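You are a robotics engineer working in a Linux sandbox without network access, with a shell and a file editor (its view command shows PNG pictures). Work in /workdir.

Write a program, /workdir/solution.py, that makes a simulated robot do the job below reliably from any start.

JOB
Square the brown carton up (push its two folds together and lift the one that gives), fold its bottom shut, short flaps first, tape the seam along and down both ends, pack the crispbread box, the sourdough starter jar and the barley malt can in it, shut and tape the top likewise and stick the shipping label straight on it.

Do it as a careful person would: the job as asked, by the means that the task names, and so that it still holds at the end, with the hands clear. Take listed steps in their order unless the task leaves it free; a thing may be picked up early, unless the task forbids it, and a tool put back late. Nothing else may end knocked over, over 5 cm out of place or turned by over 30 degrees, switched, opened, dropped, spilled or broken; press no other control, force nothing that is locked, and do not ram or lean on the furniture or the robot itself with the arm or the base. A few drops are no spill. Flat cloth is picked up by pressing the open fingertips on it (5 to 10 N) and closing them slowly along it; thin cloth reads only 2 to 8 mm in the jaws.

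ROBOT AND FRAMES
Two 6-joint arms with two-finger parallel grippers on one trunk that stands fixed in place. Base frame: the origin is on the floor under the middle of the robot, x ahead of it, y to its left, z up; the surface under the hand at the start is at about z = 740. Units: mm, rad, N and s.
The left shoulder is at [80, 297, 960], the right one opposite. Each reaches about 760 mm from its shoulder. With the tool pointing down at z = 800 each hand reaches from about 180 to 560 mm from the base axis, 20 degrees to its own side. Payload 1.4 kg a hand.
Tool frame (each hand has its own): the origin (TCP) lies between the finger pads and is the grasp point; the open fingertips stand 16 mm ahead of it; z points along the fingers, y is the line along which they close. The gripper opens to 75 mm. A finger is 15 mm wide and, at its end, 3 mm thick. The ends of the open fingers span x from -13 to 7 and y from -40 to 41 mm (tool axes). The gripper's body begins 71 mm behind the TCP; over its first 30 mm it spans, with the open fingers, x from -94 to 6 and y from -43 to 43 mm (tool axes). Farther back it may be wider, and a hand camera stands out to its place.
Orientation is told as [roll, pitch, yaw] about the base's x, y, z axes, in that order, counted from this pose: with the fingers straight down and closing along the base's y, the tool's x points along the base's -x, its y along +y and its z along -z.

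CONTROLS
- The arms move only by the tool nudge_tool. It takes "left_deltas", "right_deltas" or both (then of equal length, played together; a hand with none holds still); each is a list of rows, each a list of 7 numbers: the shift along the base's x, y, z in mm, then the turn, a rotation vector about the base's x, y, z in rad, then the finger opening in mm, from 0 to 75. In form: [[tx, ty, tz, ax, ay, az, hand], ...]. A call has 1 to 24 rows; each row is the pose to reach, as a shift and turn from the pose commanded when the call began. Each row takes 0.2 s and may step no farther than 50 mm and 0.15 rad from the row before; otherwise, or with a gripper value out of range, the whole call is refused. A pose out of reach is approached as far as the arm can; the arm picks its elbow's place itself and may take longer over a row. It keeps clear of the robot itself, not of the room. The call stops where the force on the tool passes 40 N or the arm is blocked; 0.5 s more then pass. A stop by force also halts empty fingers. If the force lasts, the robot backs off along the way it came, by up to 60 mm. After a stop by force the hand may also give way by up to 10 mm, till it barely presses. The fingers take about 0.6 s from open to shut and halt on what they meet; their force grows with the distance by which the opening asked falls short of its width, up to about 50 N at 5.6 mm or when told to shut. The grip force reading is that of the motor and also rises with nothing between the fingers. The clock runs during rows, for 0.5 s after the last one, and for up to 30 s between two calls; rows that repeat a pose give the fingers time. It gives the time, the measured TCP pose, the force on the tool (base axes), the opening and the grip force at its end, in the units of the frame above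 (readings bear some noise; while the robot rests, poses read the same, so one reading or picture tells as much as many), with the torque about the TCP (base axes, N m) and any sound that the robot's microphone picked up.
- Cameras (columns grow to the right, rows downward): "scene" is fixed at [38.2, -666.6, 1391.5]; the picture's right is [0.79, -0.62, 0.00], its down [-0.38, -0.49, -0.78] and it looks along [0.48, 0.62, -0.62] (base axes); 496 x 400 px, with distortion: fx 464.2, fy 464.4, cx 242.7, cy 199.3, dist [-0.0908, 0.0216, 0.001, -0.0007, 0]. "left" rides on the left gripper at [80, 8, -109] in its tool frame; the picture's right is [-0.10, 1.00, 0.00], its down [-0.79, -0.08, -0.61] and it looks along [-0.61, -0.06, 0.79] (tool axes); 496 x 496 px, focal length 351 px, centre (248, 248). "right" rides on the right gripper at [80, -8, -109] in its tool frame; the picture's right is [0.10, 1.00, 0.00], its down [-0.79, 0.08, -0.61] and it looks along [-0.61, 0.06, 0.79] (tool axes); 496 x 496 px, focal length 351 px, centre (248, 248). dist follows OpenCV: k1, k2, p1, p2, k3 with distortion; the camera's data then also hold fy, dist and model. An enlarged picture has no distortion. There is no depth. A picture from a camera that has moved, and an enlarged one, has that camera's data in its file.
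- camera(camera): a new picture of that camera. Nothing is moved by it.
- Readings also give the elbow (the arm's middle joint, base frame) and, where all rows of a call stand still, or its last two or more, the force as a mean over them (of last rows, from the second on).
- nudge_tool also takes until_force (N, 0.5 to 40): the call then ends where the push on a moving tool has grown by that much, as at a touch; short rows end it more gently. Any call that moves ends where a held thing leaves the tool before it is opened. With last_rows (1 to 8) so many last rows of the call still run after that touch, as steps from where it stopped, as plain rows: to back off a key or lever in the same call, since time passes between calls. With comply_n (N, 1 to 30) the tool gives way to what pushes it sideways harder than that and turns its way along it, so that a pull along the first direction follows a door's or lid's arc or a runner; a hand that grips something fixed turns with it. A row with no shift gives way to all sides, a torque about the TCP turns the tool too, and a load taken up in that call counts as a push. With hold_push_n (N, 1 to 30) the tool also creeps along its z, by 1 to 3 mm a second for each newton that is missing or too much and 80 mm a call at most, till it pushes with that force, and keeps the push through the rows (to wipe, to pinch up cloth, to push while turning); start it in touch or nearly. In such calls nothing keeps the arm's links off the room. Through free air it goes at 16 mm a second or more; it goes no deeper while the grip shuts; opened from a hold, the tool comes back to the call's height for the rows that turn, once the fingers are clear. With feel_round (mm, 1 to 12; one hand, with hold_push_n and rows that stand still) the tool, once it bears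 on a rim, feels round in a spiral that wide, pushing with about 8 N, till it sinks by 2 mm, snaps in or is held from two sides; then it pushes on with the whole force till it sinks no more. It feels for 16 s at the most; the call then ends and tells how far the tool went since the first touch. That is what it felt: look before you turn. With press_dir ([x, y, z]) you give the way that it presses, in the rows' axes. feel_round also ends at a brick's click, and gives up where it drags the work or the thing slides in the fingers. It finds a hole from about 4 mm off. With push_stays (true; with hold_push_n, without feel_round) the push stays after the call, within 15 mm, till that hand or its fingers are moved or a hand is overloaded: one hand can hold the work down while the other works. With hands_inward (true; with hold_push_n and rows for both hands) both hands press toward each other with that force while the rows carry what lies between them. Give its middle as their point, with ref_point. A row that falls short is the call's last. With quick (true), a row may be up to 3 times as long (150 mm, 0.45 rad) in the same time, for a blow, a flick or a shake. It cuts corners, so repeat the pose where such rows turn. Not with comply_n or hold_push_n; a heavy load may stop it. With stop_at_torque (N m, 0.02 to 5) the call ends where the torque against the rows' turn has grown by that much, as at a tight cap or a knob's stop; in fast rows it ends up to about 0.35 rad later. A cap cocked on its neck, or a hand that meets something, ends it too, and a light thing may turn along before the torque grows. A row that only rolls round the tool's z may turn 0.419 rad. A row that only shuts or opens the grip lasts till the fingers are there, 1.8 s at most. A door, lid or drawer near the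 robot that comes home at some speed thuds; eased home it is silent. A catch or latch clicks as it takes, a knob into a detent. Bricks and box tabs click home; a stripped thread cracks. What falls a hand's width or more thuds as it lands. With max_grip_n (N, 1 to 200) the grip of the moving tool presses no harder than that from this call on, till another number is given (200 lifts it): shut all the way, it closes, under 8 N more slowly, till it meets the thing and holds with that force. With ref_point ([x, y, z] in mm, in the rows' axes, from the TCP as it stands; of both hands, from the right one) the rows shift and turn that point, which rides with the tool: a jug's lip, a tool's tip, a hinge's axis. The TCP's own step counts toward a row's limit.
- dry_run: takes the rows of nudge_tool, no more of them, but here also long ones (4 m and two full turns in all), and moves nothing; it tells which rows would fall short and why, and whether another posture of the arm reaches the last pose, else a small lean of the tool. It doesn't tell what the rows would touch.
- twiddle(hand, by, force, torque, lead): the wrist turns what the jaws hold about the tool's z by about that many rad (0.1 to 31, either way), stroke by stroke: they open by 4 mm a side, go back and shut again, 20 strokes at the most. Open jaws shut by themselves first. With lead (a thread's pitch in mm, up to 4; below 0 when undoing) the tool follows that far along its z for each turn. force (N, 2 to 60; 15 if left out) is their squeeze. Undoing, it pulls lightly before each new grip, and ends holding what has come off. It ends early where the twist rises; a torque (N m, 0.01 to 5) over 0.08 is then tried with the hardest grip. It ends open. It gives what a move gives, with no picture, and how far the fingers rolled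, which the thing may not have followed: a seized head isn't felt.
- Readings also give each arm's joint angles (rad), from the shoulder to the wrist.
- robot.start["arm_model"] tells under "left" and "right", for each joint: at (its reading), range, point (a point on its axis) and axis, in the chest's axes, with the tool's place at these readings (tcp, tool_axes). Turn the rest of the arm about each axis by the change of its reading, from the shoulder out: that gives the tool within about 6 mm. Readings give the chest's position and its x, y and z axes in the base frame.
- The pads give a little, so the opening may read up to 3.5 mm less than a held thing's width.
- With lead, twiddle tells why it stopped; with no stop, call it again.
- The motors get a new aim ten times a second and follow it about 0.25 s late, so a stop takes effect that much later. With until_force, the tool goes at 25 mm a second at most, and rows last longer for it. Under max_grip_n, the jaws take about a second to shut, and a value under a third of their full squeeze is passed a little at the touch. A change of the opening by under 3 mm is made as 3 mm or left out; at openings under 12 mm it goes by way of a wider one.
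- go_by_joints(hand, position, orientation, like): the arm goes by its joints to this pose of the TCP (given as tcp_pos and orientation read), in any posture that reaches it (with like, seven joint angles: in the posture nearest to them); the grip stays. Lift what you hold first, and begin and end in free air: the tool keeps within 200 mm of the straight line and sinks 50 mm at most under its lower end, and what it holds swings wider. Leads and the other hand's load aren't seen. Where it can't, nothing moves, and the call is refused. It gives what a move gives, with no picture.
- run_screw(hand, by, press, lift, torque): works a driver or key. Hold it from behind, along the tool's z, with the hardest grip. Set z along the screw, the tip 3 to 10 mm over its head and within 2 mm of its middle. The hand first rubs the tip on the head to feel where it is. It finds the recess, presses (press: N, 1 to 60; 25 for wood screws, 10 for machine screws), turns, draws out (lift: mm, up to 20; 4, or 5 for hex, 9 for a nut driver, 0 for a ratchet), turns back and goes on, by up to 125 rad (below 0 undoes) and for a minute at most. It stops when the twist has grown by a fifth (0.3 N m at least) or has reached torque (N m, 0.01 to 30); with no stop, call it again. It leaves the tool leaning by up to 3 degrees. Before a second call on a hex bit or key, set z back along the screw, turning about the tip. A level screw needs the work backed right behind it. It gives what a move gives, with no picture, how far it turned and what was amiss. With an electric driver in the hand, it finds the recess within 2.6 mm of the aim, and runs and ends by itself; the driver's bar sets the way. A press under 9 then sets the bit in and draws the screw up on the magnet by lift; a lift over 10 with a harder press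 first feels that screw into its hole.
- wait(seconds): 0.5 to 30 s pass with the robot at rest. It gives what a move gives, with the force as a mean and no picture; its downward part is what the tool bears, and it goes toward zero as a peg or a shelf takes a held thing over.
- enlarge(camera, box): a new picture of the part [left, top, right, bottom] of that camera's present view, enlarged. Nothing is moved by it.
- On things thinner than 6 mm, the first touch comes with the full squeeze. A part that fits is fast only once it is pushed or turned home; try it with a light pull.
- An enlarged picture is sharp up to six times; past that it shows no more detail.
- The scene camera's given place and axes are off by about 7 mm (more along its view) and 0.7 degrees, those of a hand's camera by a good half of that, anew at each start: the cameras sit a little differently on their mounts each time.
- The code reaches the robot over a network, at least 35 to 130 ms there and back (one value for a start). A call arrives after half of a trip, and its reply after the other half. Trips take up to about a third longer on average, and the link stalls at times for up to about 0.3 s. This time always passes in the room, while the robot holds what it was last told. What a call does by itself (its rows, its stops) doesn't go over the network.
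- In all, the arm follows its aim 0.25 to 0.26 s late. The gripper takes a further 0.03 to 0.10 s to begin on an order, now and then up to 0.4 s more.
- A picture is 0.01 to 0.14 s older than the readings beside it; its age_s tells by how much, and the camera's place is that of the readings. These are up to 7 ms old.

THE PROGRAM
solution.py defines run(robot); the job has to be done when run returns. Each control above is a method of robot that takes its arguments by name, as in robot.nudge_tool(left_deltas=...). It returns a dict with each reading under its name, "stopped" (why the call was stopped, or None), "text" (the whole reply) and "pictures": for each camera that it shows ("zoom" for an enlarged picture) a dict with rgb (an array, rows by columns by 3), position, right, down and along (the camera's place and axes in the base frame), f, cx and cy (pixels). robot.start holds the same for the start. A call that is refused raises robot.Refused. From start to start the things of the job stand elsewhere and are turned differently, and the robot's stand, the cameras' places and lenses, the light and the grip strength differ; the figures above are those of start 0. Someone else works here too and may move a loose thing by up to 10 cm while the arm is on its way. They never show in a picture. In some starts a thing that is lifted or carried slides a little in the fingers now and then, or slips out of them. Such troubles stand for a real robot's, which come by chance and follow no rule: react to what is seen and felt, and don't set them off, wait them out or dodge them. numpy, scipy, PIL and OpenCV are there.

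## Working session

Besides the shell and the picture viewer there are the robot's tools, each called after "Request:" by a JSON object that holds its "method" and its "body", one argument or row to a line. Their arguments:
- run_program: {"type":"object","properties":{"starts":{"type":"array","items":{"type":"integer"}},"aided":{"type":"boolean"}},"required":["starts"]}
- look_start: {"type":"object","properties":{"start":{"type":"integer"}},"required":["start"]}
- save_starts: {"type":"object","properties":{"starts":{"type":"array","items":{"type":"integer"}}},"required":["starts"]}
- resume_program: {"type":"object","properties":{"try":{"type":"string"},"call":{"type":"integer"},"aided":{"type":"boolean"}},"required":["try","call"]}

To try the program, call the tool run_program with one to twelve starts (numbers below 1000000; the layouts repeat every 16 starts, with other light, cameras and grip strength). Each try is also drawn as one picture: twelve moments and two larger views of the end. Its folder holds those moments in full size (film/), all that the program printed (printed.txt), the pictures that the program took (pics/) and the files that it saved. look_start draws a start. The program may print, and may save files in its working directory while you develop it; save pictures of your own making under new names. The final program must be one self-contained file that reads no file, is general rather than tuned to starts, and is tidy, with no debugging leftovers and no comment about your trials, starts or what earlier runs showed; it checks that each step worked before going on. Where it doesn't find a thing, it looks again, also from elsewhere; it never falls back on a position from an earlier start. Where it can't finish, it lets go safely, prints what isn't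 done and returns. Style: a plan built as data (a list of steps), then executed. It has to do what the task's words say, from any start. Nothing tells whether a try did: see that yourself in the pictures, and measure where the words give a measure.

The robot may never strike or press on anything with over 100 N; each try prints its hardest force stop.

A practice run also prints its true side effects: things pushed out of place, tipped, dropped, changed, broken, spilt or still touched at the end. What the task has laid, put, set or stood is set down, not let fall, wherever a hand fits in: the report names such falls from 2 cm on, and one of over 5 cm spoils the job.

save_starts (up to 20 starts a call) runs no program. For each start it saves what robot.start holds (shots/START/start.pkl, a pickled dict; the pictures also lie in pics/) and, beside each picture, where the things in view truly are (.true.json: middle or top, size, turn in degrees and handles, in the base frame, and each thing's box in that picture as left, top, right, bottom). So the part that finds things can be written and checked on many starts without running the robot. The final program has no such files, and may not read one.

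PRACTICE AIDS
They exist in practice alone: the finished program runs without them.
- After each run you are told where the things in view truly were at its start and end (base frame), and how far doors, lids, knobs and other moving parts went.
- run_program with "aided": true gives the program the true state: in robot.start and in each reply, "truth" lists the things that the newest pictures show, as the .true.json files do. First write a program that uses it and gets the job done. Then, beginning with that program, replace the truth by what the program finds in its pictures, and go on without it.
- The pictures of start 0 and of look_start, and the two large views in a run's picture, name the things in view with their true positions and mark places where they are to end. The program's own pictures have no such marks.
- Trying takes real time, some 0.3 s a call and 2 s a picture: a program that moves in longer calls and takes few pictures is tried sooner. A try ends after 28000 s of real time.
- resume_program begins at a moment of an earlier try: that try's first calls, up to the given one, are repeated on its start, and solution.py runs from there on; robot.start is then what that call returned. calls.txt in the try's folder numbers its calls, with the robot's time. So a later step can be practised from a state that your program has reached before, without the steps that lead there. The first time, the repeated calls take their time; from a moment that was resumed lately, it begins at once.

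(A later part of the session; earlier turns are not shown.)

View /workdir/tmp/a.png

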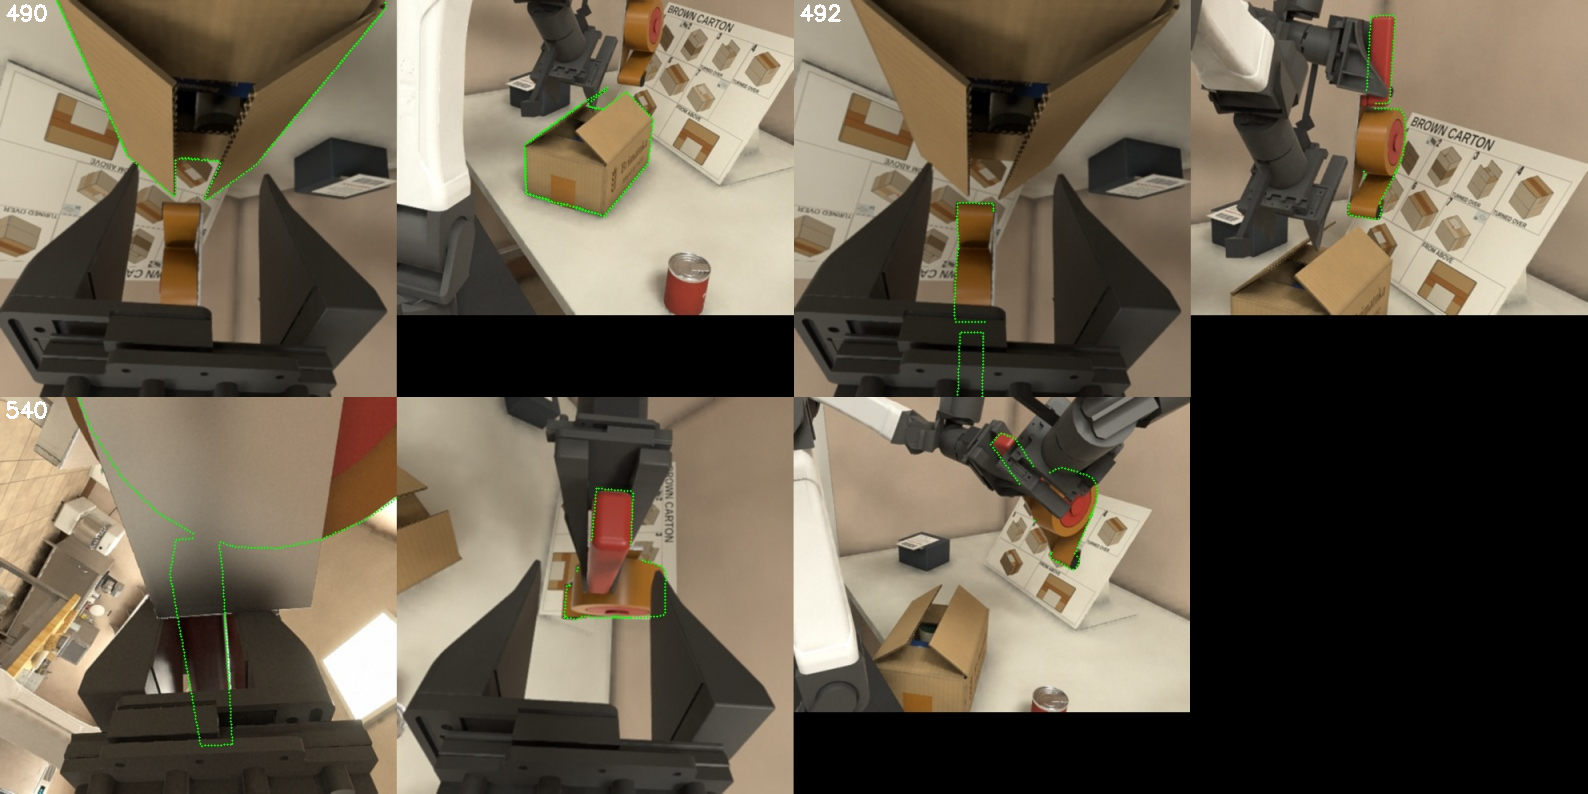

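```bash
cd /workdir; ls; wc -l src/*.py; cat dev/exp.py; cat dev/tail.py
```

```text
dev
pics
runs
shots
solution.py
src
src_083
start0
tmp
   246 src/10_geometry.py
   399 src/20_arms.py
   297 src/30_vision.py
   212 src/40_things.py
   245 src/50_bench.py
   130 src/60_goods.py
   272 src/70_carton.py
   169 src/75_flaps.py
   158 src/80_tape.py
    67 src/85_pack.py
    96 src/87_label.py
    94 src/90_plan.py
  2385 total
def run(robot):
    dev_plan(robot)


# ================================================================ DEV ONLY
import pickle, sys, time, glob, os, traceback
np.set_printoptions(precision=1, suppress=True, linewidth=170)
sys.modules.setdefault(__name__, sys.modules.get(__name__) or type(sys)(__name__))
class Dev:
    n = 0; truth = {}; seen = set(); log = []; t0 = time.time(); arms = None
def f1(v): return '[' + ' '.join('%.1f' % x for x in np.ravel(v)) + ']'
def note(r):
    Dev.seen = set()
    for t in r.get('truth') or []:
        k = t['name'].replace('brown carton ', ''); Dev.truth[k] = t; Dev.seen.add(k)
_call = Arms.call
def call(self, control, **kw):
    Dev.arms = self
    r = _call(self, control, **kw); Dev.n += 1; note(r)
    for l in r['text'].split('\n'):
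        if control not in ('camera', 'enlarge') and l.strip() and not l.startswith(('clock', 'left_', 'right_', 'chest', 'right joints allow', 'left joints allow', 'truth', 'stops so')): print(f'  [{Dev.n}] >>', l[:170])
    return r
Arms.call = call
_rows = Arms.rows_for
def rows_for(self, steps):
    for h in HANDS:
        rooms = [joints_for(h, s[h].pose) for s in steps if h in s]
        if rooms and min(r for _, r in rooms) < 0.0: q, r = min(rooms, key=lambda a: a[1]); print(f'  !! {h} room {r:.2f} q', ' '.join('%.2f' % x for x in q))
    return _rows(self, steps)
Arms.rows_for = rows_for
class Pick(pickle.Pickler):
    def reducer_override(self, o):
        return NotImplemented
    def persistent_id(self, o):
        if isinstance(o, type) and o.__name__ in globals() and globals()[o.__name__] is o and o.__module__ == __name__: return o.__name__
        if Dev.arms is not None and o is Dev.arms.robot: return 'ROBOT'
class Unpick(pickle.Unpickler):
    def persistent_load(self, k): return Dev.robot if k == 'ROBOT' else globals()[k]
def dump(o, path):
    with open(path, 'wb') as f: Pick(f).dump(o)
def undump(path):
    return Unpick(open(path, 'rb')).load()
def view_state(self):
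    d = dict(self.__dict__); d['maps'] = {}; d['rgb'] = np.round(self.rgb - 4).clip(0, 255).astype(np.uint8); return d
def view_set(self, d):
    self.__dict__.update(d); self.rgb = self.rgb.astype(np.float32) + 4
View.__getstate__ = view_state; View.__setstate__ = view_set
def show(tag='', hands=HANDS):
    a = Dev.arms
    for h in hands:
        m = a.pose(h); g = a.aim(h)
        print(f"[{Dev.n}] {tag} {h[0]} tip={f1(m(TIP))} e={f1(m.p - g.p)} eR={f1(np.degrees(rotvec(m.R @ g.R.T)))} F={f1(a.force(h))} gap={a.opening(h)}")
def true_carton():
    t = Dev.truth; k = [k for k in ('back wall', 'left wall', 'right wall') if k in Dev.seen]
    if not k: return None
    ey = -unit(t[k[0]]['axis']); ex = None
    for f, sg in (('back bottom flap', 1), ('front bottom flap', -1), ('back top flap', -1), ('front top flap', 1)):
        if f in Dev.seen: ex = sg * unit(t[f]['axis'])
    if ex is None: return None
    ex = unit(ex - ey * (ex @ ey)); R = np.column_stack([ex, ey, np.cross(ex, ey)])
    a = t[k[0]]['now'] if k[0] != 'back wall' else 180 - t[k[0]]['now']
    off = {'back wall': vec(75 * cos(a), 0, 75 * sin(a) + 1.75), 'left wall': vec(-110 - 1.75 * sin(a), 0, 1.75 * cos(a)), 'right wall': vec(110 + 1.75 * sin(a), 0, -1.75 * cos(a))}[k[0]]
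    return Pose(vec(*t[k[0]]['centre']) - R @ off, R), a
def box(tag=''):
    t = Dev.truth; T = true_carton()
    s = ' '.join(f"{''.join(w[0] for w in k.split())}={t[k]['now']:.0f}{'' if k in Dev.seen else '?'}" for k in sorted(t) if 'now' in t[k] and 'flap' in k and abs(t[k]['now']) > 3)
    print(f"[{Dev.n}] {tag} true", (f"{f1(T[0].p)} ex{(T[0].R[:,0]*100).round().astype(int)} ey{(T[0].R[:,1]*100).round().astype(int)} yaw {T[0].yaw:.1f} fold {T[1]:.0f}" if T else '-'), s)
def true_of(name):
    for k, t in Dev.truth.items():
        if name in k and 'goal' not in k and 'centre' in t: return f"{t['centre']} y{t.get('yaw')} t{t.get('tilt')}{'' if k in Dev.seen else '(old)'}"
def draw(thing, views, errors):
    out = []
    for v in views:
        im = np.ascontiguousarray((v.rgb - 4).clip(0, 255).astype(np.uint8)); e = v.eye(errors)
        for th in (thing if isinstance(thing, list) else [thing]):
            o = Outline(v, e, th.parts(), 4.0)
            for p in o.uv:
                if 0 <= p[0] < im.shape[1] and 0 <= p[1] < im.shape[0]: cv2.circle(im, (int(p[0]), int(p[1])), 1, (0, 255, 0), -1)
        s = 496 / max(im.shape[:2]); im = cv2.resize(im, None, fx=s, fy=s); c = np.zeros((496, 496, 3), np.uint8); c[:im.shape[0], :im.shape[1]] = im[:496, :496]; out.append(c)
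    return out
def sheet(ims, path='/workdir/tmp/a.png', cols=4, scale=1.0):
    cols = min(cols, len(ims)); ims = ims + [0 * ims[0]] * (-len(ims) % cols)
    W = np.vstack([np.hstack(ims[i:i + cols]) for i in range(0, len(ims), cols)])
    cv2.imwrite(path, cv2.resize(W, None, fx=scale, fy=scale, interpolation=cv2.INTER_AREA)[:, :, ::-1])
def begin(robot):
    sys.stdout = open('log.txt', 'w', buffering=1); Dev.robot = robot; Dev.t0 = time.time(); note(robot.start)
Dev.split = False; Dev.sheets = True; Dev.mock = False
def truth_line(th):
    if th.name == 'carton':
        T = true_carton(); s = f"carton {f1(th.pose.p)} yaw {th.pose.yaw:.1f} fold {th.fold:.0f} flaps {th.flaps.round().astype(int).tolist()}"
        if T: s += f" | err {f1(th.pose.p - T[0].p)} {np.degrees(th.pose.gap_to(T[0])[1]):.1f}deg fold {T[1]:.0f} " + ' '.join(f"{''.join(w[0] for w in k.split()[:2])}={t['now']:.0f}{'' if k in Dev.seen else '?'}" for k, t in sorted(Dev.truth.items()) if 'now' in t and 'flap' in k and abs(t['now']) > 3)
        return s
    k = {'tape gun': 'red tape gun', 'label feeder': 'shipping label'}.get(th.name, th.name); t = Dev.truth.get(k)
    return f"{th.name} {f1(th.pose.p)} yaw {th.pose.yaw:.1f}" + (f" | err {f1(th.pose.p - t['centre'])} yaw {t.get('yaw')} tilt {t.get('tilt')}{'' if k in Dev.seen else ' (old)'}" if t else '')
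_measure = Bench.measure
def measure(self, thing, views, *a, **k):
    r = _measure(self, thing, views, *a, **k)
    print(f'[{Dev.n}] see', (truth_line(r) + f' m={r.match:.2f} moved {r.pose.gap_to(thing.pose)[0]:.0f}') if r else f'{thing.name} NOT FOUND; expected ' + truth_line(thing))
    if Dev.sheets: sheet(draw(r or thing, views, self.arms.errors), f'see{Dev.n:03d}.jpg', scale=0.8)
    for h, th in self.held.items():
        if th.name in Dev.seen: print('   held', truth_line(th.moved(self.arms.pose(h) * th.pose)), 'my tilt %.0f' % np.degrees(np.arccos((self.arms.pose(h) * th.pose).R[2, 2])))
    return r
Bench.measure = measure
_find = Bench.find
def find(self, thing, views):
    r = _find(self, thing, views)
    if not Dev.mock and (r is None or r.match < 0.6):
        print(f'[{Dev.n}] find', thing.name, r and 'm=%.2f' % r.match); self.arms.reply = {a: b for a, b in self.arms.reply.items() if a != 'pictures'}
        dump((self, thing, views), f'find{Dev.n:03d}_{thing.name.split()[-1]}.pkl')
    return r
Bench.find = find
_lih = Bench.look_in_hand
def look_in_hand(self, hand, cameras):
    before = self.held[hand].pose; fit = self.eyes.fit; got = []
    def spy(thing, views, *a, **k): r = fit(thing, views, *a, **k); got.append((r, thing, views)); return r
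    self.eyes.fit = spy
    try: r = _lih(self, hand, cameras)
    finally: del self.eyes.fit
    w = r.moved(self.arms.pose(hand) * r.pose); ms = [round(g[0].match, 2) if g[0] else 0 for g in got]; got = got[int(np.argmax(ms))]; print('   fits', ms)
    print(f'[{Dev.n}] in {hand}', truth_line(w), 'my tilt %.1f' % np.degrees(np.arccos(w.pose.R[2, 2])), 'grip at', f1(r.pose.inv().p), 'change', f1(r.pose.p - before.p), f1(np.degrees(rotvec(r.pose.R @ before.R.T))), 'm=%.2f doubt %s' % (got[0].match, f1(got[0].doubt)) if got[0] else 'NOT FOUND', 'gap', self.arms.opening(hand))
    if Dev.sheets: sheet(draw(w, got[2], self.arms.errors), f'see{Dev.n:03d}.jpg', scale=0.8)
    return r
Bench.look_in_hand = look_in_hand
_run = Arms.run
def run_stages(self, *stages, **k):
    contact = any(norm(w.force) > 0 for s in stages for w in s.values())
    if Dev.split and contact and len(stages) > 1:
        for s in stages: _run(self, s, **k); show('', list(s)); box(true_of('tape gun') if 'left' in s and self.load['left'].weight > 4 else '')
    else:
        try: _run(self, *stages, **k)
        finally:
            if not Dev.mock and (contact or Dev.split or len(stages) < 4): show('', [h for h in HANDS if any(h in s for s in stages)])
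Arms.run = run_stages
def refresh(bench):
    for proto in (GUN, FEEDER, *GOODS):
        for th in [*bench.things.values(), *bench.held.values()]:
            if th.name == proto.name and np.allclose(th.high, proto.high) and th.period == proto.period: th.__dict__.update(proto.__dict__, pose=th.pose)
    if not hasattr(bench, 'landings'): bench.landings = []
    if not hasattr(bench, 'homes'):
        bench.homes = {GUN.name: bench.gun_home}; bench.lost = set(); bench.packed = set(bench.packed); bench.sights = []; bench.landing = None
def dev_plan(robot, resume=None, stop=99, plan=None, first=None):
    """resume=(run, pickle name); first = plan index to begin at"""
    begin(robot); plan = list(plan or PLAN); first = first or 0
    if resume:
        bench, Dev.n, Dev.truth = undump(glob.glob(f'/workdir/runs/{resume[0]}*/step{resume[1]}.pkl')[0]); Dev.arms = bench.arms
        refresh(bench)
        if not first and plan == list(PLAN): first = int(str(resume[1]).split('_')[0])
    else: bench = Bench(robot); Dev.arms = bench.arms
    began, times = [], collections.Counter()
    def mark(k, name):
        bench.arms.reply = {a: b for a, b in bench.arms.reply.items() if a != 'pictures'}
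        sights, bench.sights = bench.sights, []
        dump((bench, Dev.n, Dev.truth), f'step{k}{"_%d" % times[k] if times[k] else ""}.pkl'); times[k] += 1; bench.sights = sights
        print(f"== step {k} after call {Dev.n} clock {bench.arms.reply['clock']} real {time.time() - Dev.t0:.0f}", name)
    def wrapped(k, step):
        def action(b, **kw):
            if k < first and not began: return
            began.append(k); mark(k, step.name)
            try: step.action(b, **kw)
            except Exception as e:
                print('TROUBLE', k, repr(e)[:150], ' < '.join(f'{f.name}:{f.lineno}' for f in traceback.extract_tb(e.__traceback__)[:0:-1])); box(); raise
            if step.action is survey:
                print('edge', bench.edge, 'ends', f1(bench.ends))
                for th in bench.things.values(): print('  ', truth_line(th), 'm=%.2f' % th.match)
        return step._replace(action=action)
    try: left = carry_out(bench, [wrapped(k, s) for k, s in enumerate(plan[:stop])], (Trouble, robot.Refused, ValueError))
    except Exception: print('Error', traceback.format_exc()[-900:]); left = ['crash']
    mark(min(stop, len(plan)) if not left else 99, 'END' + (' FAILED' if left else ''))
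    return bench
_recover = recover
def recover(bench):
    print(f'== recover after call {Dev.n}'); _recover(bench); print('   recovered; held', {h: t.name for h, t in bench.held.items()}, 'packed', bench.packed)
_check_tape = check_tape
def tape_log(bench):
    carton = bench.carton
    strip = [(along, 1) for along in range(-100, 101, 20)] + [(LONG / 2 + CARD, -drop) for drop in (15, 25, 35)]
    for name, acr in (('on', (-12, -6, 6, 12)), ('off', (-55, -48, 48, 55))):
        spots = carton.lid()(np.array([[(along, across, height) for across in acr] for along, height in strip]))
        for v in bench.sights: print('   tape', name, v.camera, (100 * np.nan_to_num(bench.eyes.shade([v], spots, 'orange')).mean(1)).astype(int))
def check_tape(bench):
    try: _check_tape(bench)
    except Trouble as e:
        print('TROUBLE (ignored)', e)
    tape_log(bench)
PLAN = [s._replace(action=check_tape) if s.action is _check_tape else s for s in PLAN]
def tell(b):
    for g in GOODS:
        t = Dev.truth.get(g.name); print('   ', g.name, f1(b.carton.floor().inv()(vec(*t['centre']))), true_of(g.name))
    box()
    sheet(sum([draw(b.carton, [b.eyes.hand_view(h)], b.arms.errors) for h in HANDS], []) + draw(b.carton, [b.eyes.scene_view(b.carton.pose.p, 400)], b.arms.errors), f'see{Dev.n:03d}.jpg', scale=0.8)
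TELL = Step('tell', tell); SPLIT = Step('split', lambda b: setattr(Dev, 'split', True)); UNSPLIT = Step('unsplit', lambda b: setattr(Dev, 'split', False))
def go_on(robot, run, k, steps): return dev_plan(robot, resume=(run, k), plan=[TELL] * 50 + list(steps), first=50)
def snap(b, cam, point, width, name):
    """an enlarged picture round a point"""
    a = b.arms
    if cam == 'scene': v = b.eyes.scene_view(point, width)
    else:
        v = b.eyes.hand_view(cam)
        if width:
            uv, d = v.pixels(v.eye(a.errors), point); s = min(496, v.focal * width / float(d)); c = np.clip(uv - s / 2, 0, 496 - s)
            v = View(a, cam, a.call('enlarge', camera=cam, box=[int(k) for k in (*c, *(c + s))])['pictures']['zoom'], b.eyes.whites)
    cv2.imwrite(f'snap{Dev.n:03d}_{name}.png', (v.rgb - 4).clip(0, 255).astype(np.uint8)[:, :, ::-1]); return v
def lab(tag=''):
    t = Dev.truth['shipping label']; print(f'[{Dev.n}] {tag} label', {k: v for k, v in t.items() if k not in ('name', 'box')}, 'shipping label' in Dev.seen, 'feeder', true_of('label feeder'), Dev.arms.heard); Dev.arms.heard = ''
```

```bash
cd /workdir; cat src/00*.py src/10*.py src/20*.py 2>/dev/null
```

```text
"""Square a carton up, tape its bottom, pack it, tape its top and label it."""
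import collections
import contextlib
import functools
import itertools
import math
import re

import cv2
import numpy as np
from scipy.spatial.transform import Rotation

# ---------------------------------------------------------------- geometry (mm; degrees unless said otherwise)

X, Y, Z = np.eye(3)
DOWN = np.diag([-1.0, 1.0, -1.0])
HANDS = ('left', 'right')
SIDE = {'left': 1.0, 'right': -1.0}
OTHER = {'left': 'right', 'right': 'left'}
TABLE = 740.0
CORNERS = np.array(list(itertools.product((-1.0, 1.0), repeat=3)))


def vec(*values):
    return np.array(values, float)


def norm(v):
    return float(np.linalg.norm(v))


def unit(v):
    return np.asarray(v, float) / norm(v)


def sin(angle):
    return math.sin(math.radians(angle))


def cos(angle):
    return math.cos(math.radians(angle))


def wrap(angle, period=360.0):
    return (angle + period / 2) % period - period / 2


def heading(angle):
    return vec(cos(angle), sin(angle), 0.0)


def bearing(v):
    return math.degrees(math.atan2(v[1], v[0]))


def level(p, z):
    return vec(p[0], p[1], z)


def skew(v):
    return np.array([[0.0, -v[2], v[1]], [v[2], 0.0, -v[0]], [-v[1], v[0], 0.0]])


def spin(axis, radians):
    """Rotation matrices about a unit axis, for one angle or an array of them."""
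    k = skew(axis)
    radians = np.asarray(radians, float)[..., None, None]
    return np.eye(3) + np.sin(radians) * k + (1 - np.cos(radians)) * (k @ k)


def turn(axis, angle):
    return spin(axis, math.radians(angle))


def rotvec(matrix):
    return Rotation.from_matrix(matrix).as_rotvec()


def from_rotvec(v):
    return spin(unit(v), norm(v)) if norm(v) > 1e-12 else np.eye(3)


class Pose:
    """A place p and axes R (as columns) in some frame."""

    def __init__(self, p=(0, 0, 0), R=None):
        self.p = np.array(p, float)
        self.R = np.eye(3) if R is None else np.array(R, float)

    def __mul__(self, other):
        return Pose(self.p + self.R @ other.p, self.R @ other.R)

    def __call__(self, points):
        return np.asarray(points, float) @ self.R.T + self.p

    @property
    def yaw(self):
        return bearing(self.R[:, 0])

    def inv(self):
        return Pose(-self.R.T @ self.p, self.R.T)

    def shifted(self, shift):
        return Pose(self.p + shift, self.R)

    def turned(self, axis, angle, about=None):
        q = turn(axis, angle)
        about = self.p if about is None else about
        return Pose(about + q @ (self.p - about), q @ self.R)

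    def toward(self, other, share):
        return Pose(self.p + share * (other.p - self.p), from_rotvec(share * rotvec(other.R @ self.R.T)) @ self.R)

    def gap_to(self, other):
        """Distance in mm and turn in rad."""
        return norm(other.p - self.p), norm(rotvec(other.R @ self.R.T))


def lying(x, y, z, yaw):
    return Pose((x, y, z), turn(Z, yaw))


def box_corners(low, high):
    return (vec(*low) + high) / 2 + CORNERS * (vec(*high) - low) / 2


def prism_corners(rim, low, high):
    return np.array([(x, y, z) for z in (low, high) for x, y in rim], float)


def drum_corners(centre, radius, low, high):
    return prism_corners([centre + radius * heading(a)[:2] for a in range(0, 360, 15)], low, high)


# ---------------------------------------------------------------- the arms' build (joint angles in rad)

JOINT_RANGE = np.array([[-2.583, 3.019], [-1.536, 2.059], [0.035, 3.054],
                        [-1.536, 1.536], [0.035, 3.107], [-2.059, 2.059]])
UPPER_ARM, FOREARM, WRIST, HAND = vec(0, 0, 264), vec(245, 0, 60), vec(0, 0, -74), vec(44, 0, 166.3)
FOOT = {hand: vec(60, 300 * SIDE[hand], 960) for hand in HANDS}
TIP = vec(-3, 0, 16)


def arm_chain(hand, q):
    """Joint places, joint axes, and the tool's place and axes, for one set of joint angles or an array of them."""
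    s = SIDE[hand]
    plane = spin(Z, -s * q[..., 0])
    upper = plane @ spin(Y, q[..., 1])
    fore = upper @ spin(Y, q[..., 2] - math.pi / 2)
    link = fore @ spin(Y, q[..., 3] - math.pi / 2)
    swung = link @ spin(X, s * (q[..., 4] - math.pi / 2))
    tool = swung @ spin(Z, s * q[..., 5]) @ DOWN
    base = FOOT[hand] + 0 * plane[..., 0]
    shoulder = base + 20 * plane[..., 0]
    elbow = shoulder + upper @ UPPER_ARM
    wrist = elbow + fore @ FOREARM
    centre = wrist + link @ WRIST
    places = np.stack([base, shoulder, elbow, wrist, centre, centre], -2)
    axes = np.stack([-s * plane[..., 2]] + 3 * [plane[..., 1]] + [s * link[..., 0], s * swung[..., 2]], -2)
    return places, axes, centre + tool @ HAND, tool


def tool_at(hand, q):
    return Pose(*arm_chain(hand, q)[2:])


def jacobian(hand, q, point=None):
    """How a point that rides on the tool shifts (mm) and turns with each joint."""
    places, axes, tcp, _ = arm_chain(hand, q)
    return np.vstack([np.cross(axes, (tcp if point is None else point) - places).T, axes.T])


def joint_torques(hand, q, force, at):
    """Torques (N m) with which the joints give a force at a point of the tool."""
    return jacobian(hand, q, tool_at(hand, q)(at))[:3].T @ force / 1000


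def own_weight(hand, q):
    """Torques (N m) with which the joints bear the arm."""
    places, axes, tcp, tool = arm_chain(hand, q)
    masses = ((1.47, (places[1] + places[2]) / 2, 2), (0.98, (places[2] + places[3]) / 2, 3), (0.47, places[3], 3),
              (0.40, places[4], 4), (0.87, tcp + tool @ vec(-39, 0, -101), 6))
    return sum(9.81e-3 * mass * np.cross(axes, place - places)[:, 2] * (np.arange(6) < joints)
               for mass, place, joints in masses)


def joints_for(hand, pose):
    """Joint angles (elbow up) for a tool pose, and the least room to a joint's end (below 0: out of reach)."""
    s = SIDE[hand]
    centre = pose.p - pose.R @ HAND - FOOT[hand]
    swing = math.atan2(centre[1], centre[0])
    local = spin(Z, -swing) @ pose.R
    sideways = math.asin(np.clip(local[1, 2], -1, 1))
    pitch = math.atan2(-local[0, 2], -local[2, 2])
    rest = (spin(Y, pitch) @ spin(X, sideways)).T @ local @ DOWN
    out = math.hypot(centre[0], centre[1]) - 20 - WRIST[2] * math.sin(pitch)
    up = centre[2] - WRIST[2] * math.cos(pitch)
    upper, fore = norm(UPPER_ARM), norm(FOREARM)
    cosine = (out ** 2 + up ** 2 - upper ** 2 - fore ** 2) / (2 * upper * fore)
    bend = math.acos(np.clip(cosine, -1, 1))
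    shoulder = math.atan2(out, up) - math.atan2(fore * math.sin(bend), upper + fore * math.cos(bend))
    elbow = bend + math.atan2(FOREARM[2], FOREARM[0])
    q = vec(-s * swing, shoulder, elbow, wrap(pitch + math.pi - shoulder - elbow, 2 * math.pi),
            math.pi / 2 + s * sideways, s * math.atan2(rest[1, 0], rest[0, 0]))
    room = min(np.min(q - JOINT_RANGE[:, 0]), np.min(JOINT_RANGE[:, 1] - q), bend - 0.15)
    return q, (room if cosine < 1 else 0.85 - cosine)


def down(yaw=0.0, lean=0.0, side=0.0):
    """Tool axes: the fingers swing from straight down by `lean` toward the heading `yaw` and by `side` to its left."""
    return turn(Z, yaw) @ turn(Y, -lean) @ turn(X, side) @ DOWN


def tool_axes(along, back):
    """Tool axes with z along the fingers and x (the camera's side) as near to `back` as can be."""
    z = unit(along)
    x = unit(back - z * np.dot(back, z))
    return np.column_stack([x, np.cross(z, x), z])


def placed(point, R, local=TIP):
    """The tool pose with axes R that puts a point of the tool, by default the fingertips, at a place."""
    return Pose(point - R @ local, R)


def hand_balls(hand, gap):
    """Balls (x, y, z, radius in tool axes) that cover the fingers, the gripper and its camera."""
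    s = SIDE[hand]
    finger = ((-3, 12, 5, 0), (-8, -5, 10, -1), (-12, -25, 15, -2), (-6, -56, 14, 7), (-42, -52, 18, 2), (-68, -62, 12, 9))
    balls = [(x, k * (gap / 2 + out), z, r) for k in (1, -1) for x, z, r, out in finger]
    balls += [(x, y, -87, 19) for x in (-77, -44, -11) for y in (-26, 0, 26)]
    balls += [(-44, 0, z, 33) for z in (-120, -145, -166)]
    return np.array(balls + [(85, 8 * s, -120, 19), (55, 6 * s, -130, 9), (25, 3 * s, -138, 9)], float)


def arm_balls(hand, q, on_tool):
    """Middles and radii of balls that cover the arm and what rides on its tool."""
    places, axes, tcp, tool = arm_chain(hand, q)
    middles = [tcp[..., None, :] + on_tool[:, :3] @ np.swapaxes(tool, -1, -2)]
    radii = [on_tool[:, 3]]
    for first, shares, radius in ((1, np.linspace(0.3, 1, 5), 48), (2, np.linspace(0.14, 1, 7), 42), (3, vec(0.5), 40)):
        start, end = places[..., first, None, :], places[..., first + 1, None, :]
        middles.append(start + shares[:, None] * (end - start))
        radii.append(np.full(len(shares), radius))
    middles.append(places[..., 4, None, :] + SIDE[hand] * vec(40, 68)[:, None] * axes[..., 4, None, :])
    return np.concatenate(middles, -2), np.concatenate(radii + [vec(33, 33)])


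# ---------------------------------------------------------------- moving the arms

STIFFNESS = vec(80, 80, 80, 10, 10, 10)
FRICTION = vec(6.5, 11, 17.5, 21.5, 19.5, 15.5) / 1000
LOAD_FRICTION = vec(0, 1.7, 0, 0, 0, 0) / 1000
SAG = vec(0, 0.55, 0.45, 0, 0, 0) / 1000
FLEX = vec(0, 0.8, 0.6, 5, 9, 9) / 1000
PLAY = vec(3, 0.8, 0.6, 2.1, 3, 2.5) / 1000
MOST_LEAD = 0.52
NO_FORCE = np.zeros(3)
# Unknown errors. For each arm: six joint zeros, its foot's shift and turn, its camera's shift and turn.
ERROR_SLOT = {'left': slice(0, 18), 'right': slice(18, 36), 'scene': slice(36, 42)}
ERROR_SIZE = np.r_[2 * [0.015, 0.015, 0.015, 0.05, 0.035, 0.04, 2, 2, 2, 0.004, 0.004, 0.001,
                        3, 3, 3, 0.006, 0.006, 0.006], 5, 5, 5, 0.008, 0.008, 0.008]


def first_errors():
    """The errors to start from and their covariance; the joint zeros cancel at the middle of the work space."""
    errors, mixing = np.zeros(len(ERROR_SIZE)), np.eye(len(ERROR_SIZE))
    for hand in HANDS:
        at = ERROR_SLOT[hand].start
        errors[at + 8], errors[at + 10] = -3.0, -0.015
        middle = joints_for(hand, Pose((375, 250 * SIDE[hand], 900), DOWN))[0]
        mixing[at + 6:at + 9, at:at + 6] = -jacobian(hand, middle)[:3]
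    return errors, mixing @ np.diag(ERROR_SIZE ** 2) @ mixing.T


def displaced(pose, error):
    return Pose(pose.p + error[:3], from_rotvec(error[3:]) @ pose.R)


def footing(hand, errors):
    """How the whole arm is displaced."""
    return displaced(Pose(FOOT[hand]), errors[ERROR_SLOT[hand]][6:12]) * Pose(-FOOT[hand])


def true_tool(hand, q, errors):
    return footing(hand, errors) * tool_at(hand, q + errors[ERROR_SLOT[hand]][:6])


class Trouble(Exception):
    """A step has not worked."""


class Way:
    """A pose that a hand passes, with its finger gap there and the force that it gives at the tool point `at`."""

    def __init__(self, pose, gap=None, force=NO_FORCE, at=TIP, pace=35.0, rest=0):
        self.pose, self.gap, self.force, self.at, self.pace, self.rest = pose, gap, force, at, pace, rest

    def toward(self, other, share, gap):
        weights = vec((1 - share) * norm(self.force), share * norm(other.force)) + 1e-9
        return Way(self.pose.toward(other.pose, share), gap, self.force + share * (other.force - self.force),
                   weights @ [self.at, other.at] / weights.sum())


class Load:
    """What a hand carries: its weight, its middle of mass and balls that cover it, in tool axes."""

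    def __init__(self, weight=0.0, middle=NO_FORCE, balls=()):
        self.weight, self.middle, self.balls = weight, middle, np.reshape(balls, (-1, 4))


class Arms:
    """Moves both hands to true poses, allowing for the joints' errors, friction and give."""

    def __init__(self, robot):
        self.robot = robot
        self.reply = robot.start
        self.errors, self.doubt = first_errors()
        self.load = {hand: Load() for hand in HANDS}
        self.gap = {hand: float(np.clip(self.reply[hand + '_finger_gap'], 0, 75)) for hand in HANDS}
        self.sent, self.goal, self.drag, self.trim = {}, {}, {}, {}
        self.adrift = set()
        self.heard = ''
        for hand in HANDS:
            self.take_stock(hand)

    def take_stock(self, hand):
        """The hand is commanded to where it is."""
        self.sent[hand] = self.reading(hand)
        self.drag[hand], self.trim[hand] = np.zeros(6), np.zeros(6)
        self.goal[hand] = Way(self.sent[hand])
        self.goal[hand] = Way(self.pose(hand))

    def call(self, control, **arguments):
        reply = getattr(self.robot, control)(**arguments)
        if 'left_tcp_pos' in reply:
            self.reply = reply
        if control not in ('camera', 'enlarge'):
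            self.heard += ' '.join(re.findall(r'heard: (.*)', reply['text'])) + ' '
        return reply

    def reading(self, hand):
        angles = Rotation.from_euler('xyz', self.reply[hand + '_orientation'])
        return Pose(self.reply[hand + '_tcp_pos'], angles.as_matrix() @ DOWN)

    def opening(self, hand):
        return self.reply[hand + '_finger_gap']

    def force(self, hand):
        return np.array(self.reply[hand + '_wrist_force'], float)

    def effort(self, hand, q, way):
        """Joint torques for the load and the push; a push is kept below what would count as a blocked arm."""
        load, push = self.load[hand], joint_torques(hand, q, way.force, way.at)
        if norm(way.force) > 15:
            push /= max(1.0, norm(jacobian(hand, q)[3:] @ (push / STIFFNESS)) / MOST_LEAD)
        return joint_torques(hand, q, load.weight * Z, load.middle) + push

    def give(self, hand, way):
        """How far the command has to lie beyond the pose for the load and the push."""
        q = joints_for(hand, way.pose)[0]
        return jacobian(hand, q)[:3] @ (self.effort(hand, q, way) / STIFFNESS)

    def bent_joints(self, hand):
        """The joint angles as read, with the links' bend but without the zeros' errors."""
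        q = joints_for(hand, self.reading(hand))[0]
        return q - FLEX * (own_weight(hand, q) + self.effort(hand, q, self.goal[hand])) - PLAY * self.drag[hand]

    def pose(self, hand):
        return true_tool(hand, self.bent_joints(hand), self.errors)

    def joints(self, hand, pose):
        return joints_for(hand, footing(hand, self.errors).inv() * pose)

    def tip(self, hand):
        return self.pose(hand)(TIP)

    def aim(self, hand):
        return self.goal[hand].pose

    def miss(self, hand):
        return norm(self.tip(hand) - self.aim(hand)(TIP))

    def on_tool(self, hand, gap=None):
        gap = max(self.gap[hand], self.opening(hand)) if gap is None else gap
        return np.vstack([hand_balls(hand, gap), self.load[hand].balls])

    def command_for(self, hand, q, way, drag):
        effort, weight = self.effort(hand, q, way), own_weight(hand, q)
        q = (q - self.errors[ERROR_SLOT[hand]][:6] + self.trim[hand] + FLEX * (weight + effort) + SAG * weight
             + effort / STIFFNESS + drag * (FRICTION + LOAD_FRICTION * np.abs(weight + effort) + PLAY))
        return np.clip(q, JOINT_RANGE[:, 0] + 0.01, JOINT_RANGE[:, 1] - 0.01)

    def spread(self, stages):
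        """Cuts stages (each a dict of hand: Way) into short steps."""
        last, gaps, steps = dict(self.goal), dict(self.gap), []
        for stage in stages:
            count = 1
            for hand, way in stage.items():
                shift, angle = last[hand].pose.gap_to(way.pose)
                push = norm(self.give(hand, way) - self.give(hand, Way(way.pose, None, last[hand].force, last[hand].at)))
                count = max(count, math.ceil(max(shift / way.pace, angle / min(0.13, 0.04 + way.pace / 400), push / 22) - 0.01))
                gaps[hand] = gaps[hand] if way.gap is None else way.gap
            for i in range(count + max(way.rest for way in stage.values())):
                share = min(1.0, (i + 1) / count)
                steps.append({hand: last[hand].toward(way, share, gaps[hand]) for hand, way in stage.items()})
            last.update(stage)
        return steps

    def first_of(self, steps):
        """As many steps as one call takes: a push that grows much within a call would count as a blocked arm."""
        before = {hand: self.give(hand, self.goal[hand]) for hand in HANDS}
        for count, step in enumerate(steps[1:24], 1):
            if any(norm(self.give(hand, way) - before[hand]) > 45 for hand, way in step.items()):
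                return steps[:count]
        return steps[:24]

    def rows_for(self, steps):
        """For each row and each hand that it moves: the pose to command, the Way and the joints' drag."""
        sent, drag, rows = dict(self.sent), dict(self.drag), []
        joints = {hand: self.joints(hand, self.aim(hand))[0] for hand in HANDS}
        for number, step in enumerate(steps):
            wanted, count = {}, 1
            for hand, way in step.items():
                q, room = self.joints(hand, way.pose)
                if room < -0.2:
                    raise Trouble(f'the {hand} hand cannot reach {way.pose.p.round()}')
                drag[hand] = np.clip(drag[hand] + (q - joints[hand]) / 0.002, -1, 1)
                joints[hand] = q
                wanted[hand] = tool_at(hand, self.command_for(hand, q, way, drag[hand]))
                shift, angle = sent[hand].gap_to(wanted[hand])
                count = max(count, math.ceil(max(shift / 49, angle / 0.147)))
            rows += [(number, {hand: (sent[hand].toward(wanted[hand], (i + 1) / count), step[hand], drag[hand])
                               for hand in step}) for i in range(count)]
            sent.update(wanted)
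        return rows

    def deltas(self, hand, rows):
        """The hand's rows for the robot, and its state after each of them."""
        sent, way = self.sent[hand], self.goal[hand]
        states = [(sent, Way(way.pose, self.gap[hand], way.force, way.at), self.drag[hand])]
        for _, row in rows:
            states.append(row.get(hand, states[-1]))
        return [[*map(float, pose.p - sent.p), *map(float, rotvec(pose.R @ sent.R.T)), float(way.gap)]
                for pose, way, _ in states[1:]], states

    def run(self, *stages):
        """Takes the hands through the stages. It goes on when the robot stops for card that leaves the fingers."""
        steps, shortfalls = self.spread(stages), 0
        while steps:
            rows = self.rows_for(self.first_of(steps))
            while len(rows) > 24:
                rows = [row for row in rows if row[0] < rows[24][0]] or rows[:24]
            moves = {hand: self.deltas(hand, rows) for hand in HANDS if any(hand in row for _, row in rows)}
            reply = self.call('nudge_tool', **{hand + '_deltas': move[0] for hand, move in moves.items()})
            short = {hand: (int(row), float(by)) for hand, row, by in
                     re.findall(r'(\w+) hand out of reach.*?row (\d+).*?short by ([\d.]+)', reply['text'])}
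            last = [int(row) for row in re.findall(r'row (\d+)', reply['stopped'] or '')]
            last = min(last + [row for row, _ in short.values()] + [len(rows)])
            for hand, (_, states) in moves.items():
                self.sent[hand], self.goal[hand], self.drag[hand] = states[last]
                self.gap[hand] = self.goal[hand].gap
                if reply['stopped']:
                    self.take_stock(hand)
                elif hand in short:
                    step = states[last - 1][0].gap_to(self.sent[hand])[0]
                    self.sent[hand] = self.sent[hand].toward(states[last - 1][0], short[hand][1] / max(step, short[hand][1], 1))
                    self.adrift.add(hand)
            laden = any(self.load[hand].weight and f'{hand} hand' in (reply['stopped'] or '') for hand in moves)
            if reply['stopped'] and (laden or 'left the tool' not in reply['stopped']):
                self.adrift.update(moves)
                raise Trouble(reply['stopped'].split(';')[0])
            shortfalls += bool(short)
            if shortfalls > 6:
                raise Trouble('the arms cannot go that way')
            steps = steps[rows[last - 1][0] + 1:]

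    def grip(self, hands, gap, width=0.0):
        """Sets the fingers, and waits till they are there, have met something that wide or stand still."""
        for _ in range(4):
            before = {hand: self.opening(hand) for hand in hands}
            self.run({hand: Way(way.pose, gap, way.force, way.at, rest=2) for hand, way in self.goal.items() if hand in hands})
            if all(abs(self.opening(hand) - gap) < width + 2 or abs(self.opening(hand) - before[hand]) < 0.5 for hand in hands):
                break

    def ease_off(self):
        """Ends all pushes, and draws the hands a little away from where they work."""
        for hand in HANDS:
            pose, along = self.pose(hand), self.pose(hand).R[:, 2]
            self.run({hand: Way(pose, pace=15, rest=1)})
            if self.load[hand].balls.size:
                shifts = [100 * Z, 50 * Z]
            else:
                shifts = [35 * Z - 60 * along, -60 * along, 40 * Z, -25 * along]
                if self.opening(hand) > self.gap[hand] + 1.5:
                    self.grip([hand], min(75.0, self.opening(hand) + 35))
            reachable = [pose.shifted(shift) for shift in shifts if joints_for(hand, pose.shifted(shift))[1] > 0.03]
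            self.run(*[{hand: Way(away, pace=12)} for away in reachable[:1]])

    def settle(self, *hands):
        """In free air: takes out the error that the joints' friction has left."""
        for _ in range(2):
            hands = [hand for hand in hands if self.miss(hand) > 2]
            for hand in hands:
                miss = self.joints(hand, self.aim(hand))[0] - self.joints(hand, self.pose(hand))[0]
                miss = np.where(np.abs(miss) > 0.0025, miss, 0).clip(-0.02, 0.02)
                self.trim[hand] = self.trim[hand] + np.where(miss * self.drag[hand] < 0, miss / 2, miss)
                self.drag[hand] = np.where(miss, np.sign(miss), self.drag[hand])
            if hands:
                self.run({hand: Way(self.aim(hand), rest=1) for hand in hands})

    def regain(self):
        """In free air: makes sure again of the commanded pose after rows that fell short."""
        for hand in sorted(self.adrift):
            self.take_stock(hand)
            pose = self.sent[hand]
            try:
                self.call('go_by_joints', hand=hand, position=list(map(float, pose.p)),
                          orientation=list(map(float, Rotation.from_matrix(pose.R @ DOWN).as_euler('xyz'))),
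                          like=list(map(float, self.reply[hand + '_joint angles'])))
            except self.robot.Refused:
                continue
            self.adrift.discard(hand)


# ---------------------------------------------------------------- free ways through the room

BODY = [(Pose((45, 0, 780)), vec(115, 425, 88)), (Pose((30, 0, 880)), vec(70, 400, 25))] \
    + [(Pose(FOOT[hand]), vec(62, 62, 60)) for hand in HANDS]
HOME = {hand: Pose((235, 325 * SIDE[hand], 965), down(-12 * SIDE[hand], 3)) for hand in HANDS}


def block(pose, low, high):
    """A box as its middle's pose and its half sizes."""
    return pose * Pose((vec(*low) + high) / 2), (vec(*high) - low) / 2


def off_block(middles, radii, pose, half):
    out = np.abs(pose.inv()(middles)) - half
    return (np.linalg.norm(np.maximum(out, 0), axis=-1) + np.minimum(out.max(-1), 0) - radii).min(-1)


def off_balls(middles, radii, others, other_radii):
    apart = np.linalg.norm(middles[..., :, None, :] - others[..., None, :, :], axis=-1)
    return (apart - radii[:, None] - other_radii).min((-1, -2))


def joint_line(stations):
    """Joint angles in small steps through the stations."""
    line = [stations[0]]
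    for start, end in zip(stations, stations[1:]):
        count = max(1, math.ceil(np.max(np.abs(end - start) / vec(0.07, 0.07, 0.07, 0.1, 0.1, 0.12))))
        line += [start + (end - start) * (i + 1) / count for i in range(count)]
    return np.array(line)


class Router:
    """Finds ways for the hands that keep clear of the blocks, the robot's body and each other."""

    MARGIN = 22.0
    ARM_MARGIN = 18.0

    def __init__(self, arms, blocks):
        self.arms, self.blocks = arms, blocks

    def clearance(self, hand, q, other=None, gap=None):
        """Free distance (mm) at joint angles q; `other` are the other arm's."""
        on_tool = self.arms.on_tool(hand, gap)
        middles, radii = arm_balls(hand, q, on_tool)
        n = len(on_tool)
        free = [off_block(middles, radii, *b) for b in self.blocks]
        free += [off_block(middles[..., :n, :], radii[:n], *b) for b in BODY]
        free.append(off_balls(middles[..., :n, :], radii[:n], middles[..., n:n + 7, :], radii[n:n + 7]))
        if other is not None:
            others = arm_balls(OTHER[hand], other, self.arms.on_tool(OTHER[hand]))
            free.append(off_balls(middles, radii, *others) - self.ARM_MARGIN)
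        return np.min(free, 0)

    def between(self, joints):
        """Free distance (mm) between the two arms at these joint angles."""
        return off_balls(*[part for hand, q in joints.items() for part in arm_balls(hand, q, self.arms.on_tool(hand))])

    def shortfall(self, hand, line, other):
        """By how much a line comes nearer to things than the margin, or than its own ends do."""
        free = self.clearance(hand, line, other)
        tips = arm_chain(hand, line)[2]
        wanted = np.full(len(line), self.MARGIN)
        for end in (0, -1):
            wanted = np.minimum(wanted, free[end] - 2 + 0.2 * np.linalg.norm(tips - tips[end], axis=1))
        return float(np.max(wanted - free))

    def line(self, hand, start, end, other=None):
        def raised(q, height):
            pose = tool_at(hand, q)
            for shift in (height * Z, height * Z - 0.3 * height * pose.R[:, 2], -height * pose.R[:, 2]):
                lifted, room = joints_for(hand, pose.shifted(shift))
                if room > 0.03:
                    return lifted
            return np.clip(q - vec(0, height / 400, 0, 0, 0, 0), *JOINT_RANGE.T)

        firsts = [[]] + [[raised(start, height)] for height in (50, 110, 180)]
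        lasts = [[]] + [[raised(end, height)] for height in (50, 110, 180)]
        dice = np.random.default_rng(0)
        middles = [[], [joints_for(hand, HOME[hand])[0]]]
        middles += [[np.clip((start + end) / 2 - vec(0, 0.2, 0, 0, 0, 0) + dice.normal(0, 0.35, 6),
                             JOINT_RANGE[:, 0] + 0.1, JOINT_RANGE[:, 1] - 0.1)] for _ in range(25)]
        lines = sorted((joint_line([start] + a + b + c + [end]) for a in firsts for b in middles for c in lasts),
                       key=len)
        best = None
        for line in lines:
            short = self.shortfall(hand, line, other)
            if best is None or short < best[0]:
                best = short, line
            if short <= 0:
                break
        return best

    def stages(self, targets, pace):
        """Stages that bring the hands to their target poses: together if that is safe, else in turn."""
        starts = {hand: joints_for(hand, self.arms.aim(hand))[0] for hand in HANDS}
        ends = {hand: joints_for(hand, pose)[0] for hand, pose in targets.items()}
        for hand, pose in targets.items():
            if joints_for(hand, pose)[1] < -0.1:
                raise Trouble(f'the {hand} hand cannot reach {pose.p.round()}')
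        plans = []
        if len(targets) == 2:
            lines = {hand: self.line(hand, starts[hand], ends[hand])[1] for hand in HANDS}
            shares = np.linspace(0, 1, max(len(line) for line in lines.values()))
            lines = {hand: np.column_stack([np.interp(shares, np.linspace(0, 1, len(line)), q) for q in line.T])
                     for hand, line in lines.items()}
            plans.append((max(self.shortfall(hand, lines[hand], lines[OTHER[hand]]) for hand in HANDS),
                          [{hand: lines[hand][i] for hand in HANDS} for i in range(1, len(shares))]))
        for order in itertools.permutations(targets):
            if not plans or min(short for short, _ in plans) > 0:
                now, worst, plan = dict(starts), -math.inf, []
                for hand in order:
                    if plan:
                        worst = max(worst, min(self.between(starts), self.between(ends), 40.0) - self.between(now))
                    short, line = self.line(hand, starts[hand], ends[hand], now[OTHER[hand]])
                    now[hand], worst, plan = ends[hand], max(worst, short), plan + [{hand: q} for q in line[1:]]
                plans.append((worst, plan))
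        short, plan = min(plans, key=lambda p: p[0])
        if short > self.MARGIN:
            raise Trouble('there is no free way for the hands')
        return [{hand: Way(tool_at(hand, q), pace=pace) for hand, q in step.items()} for step in plan]
```

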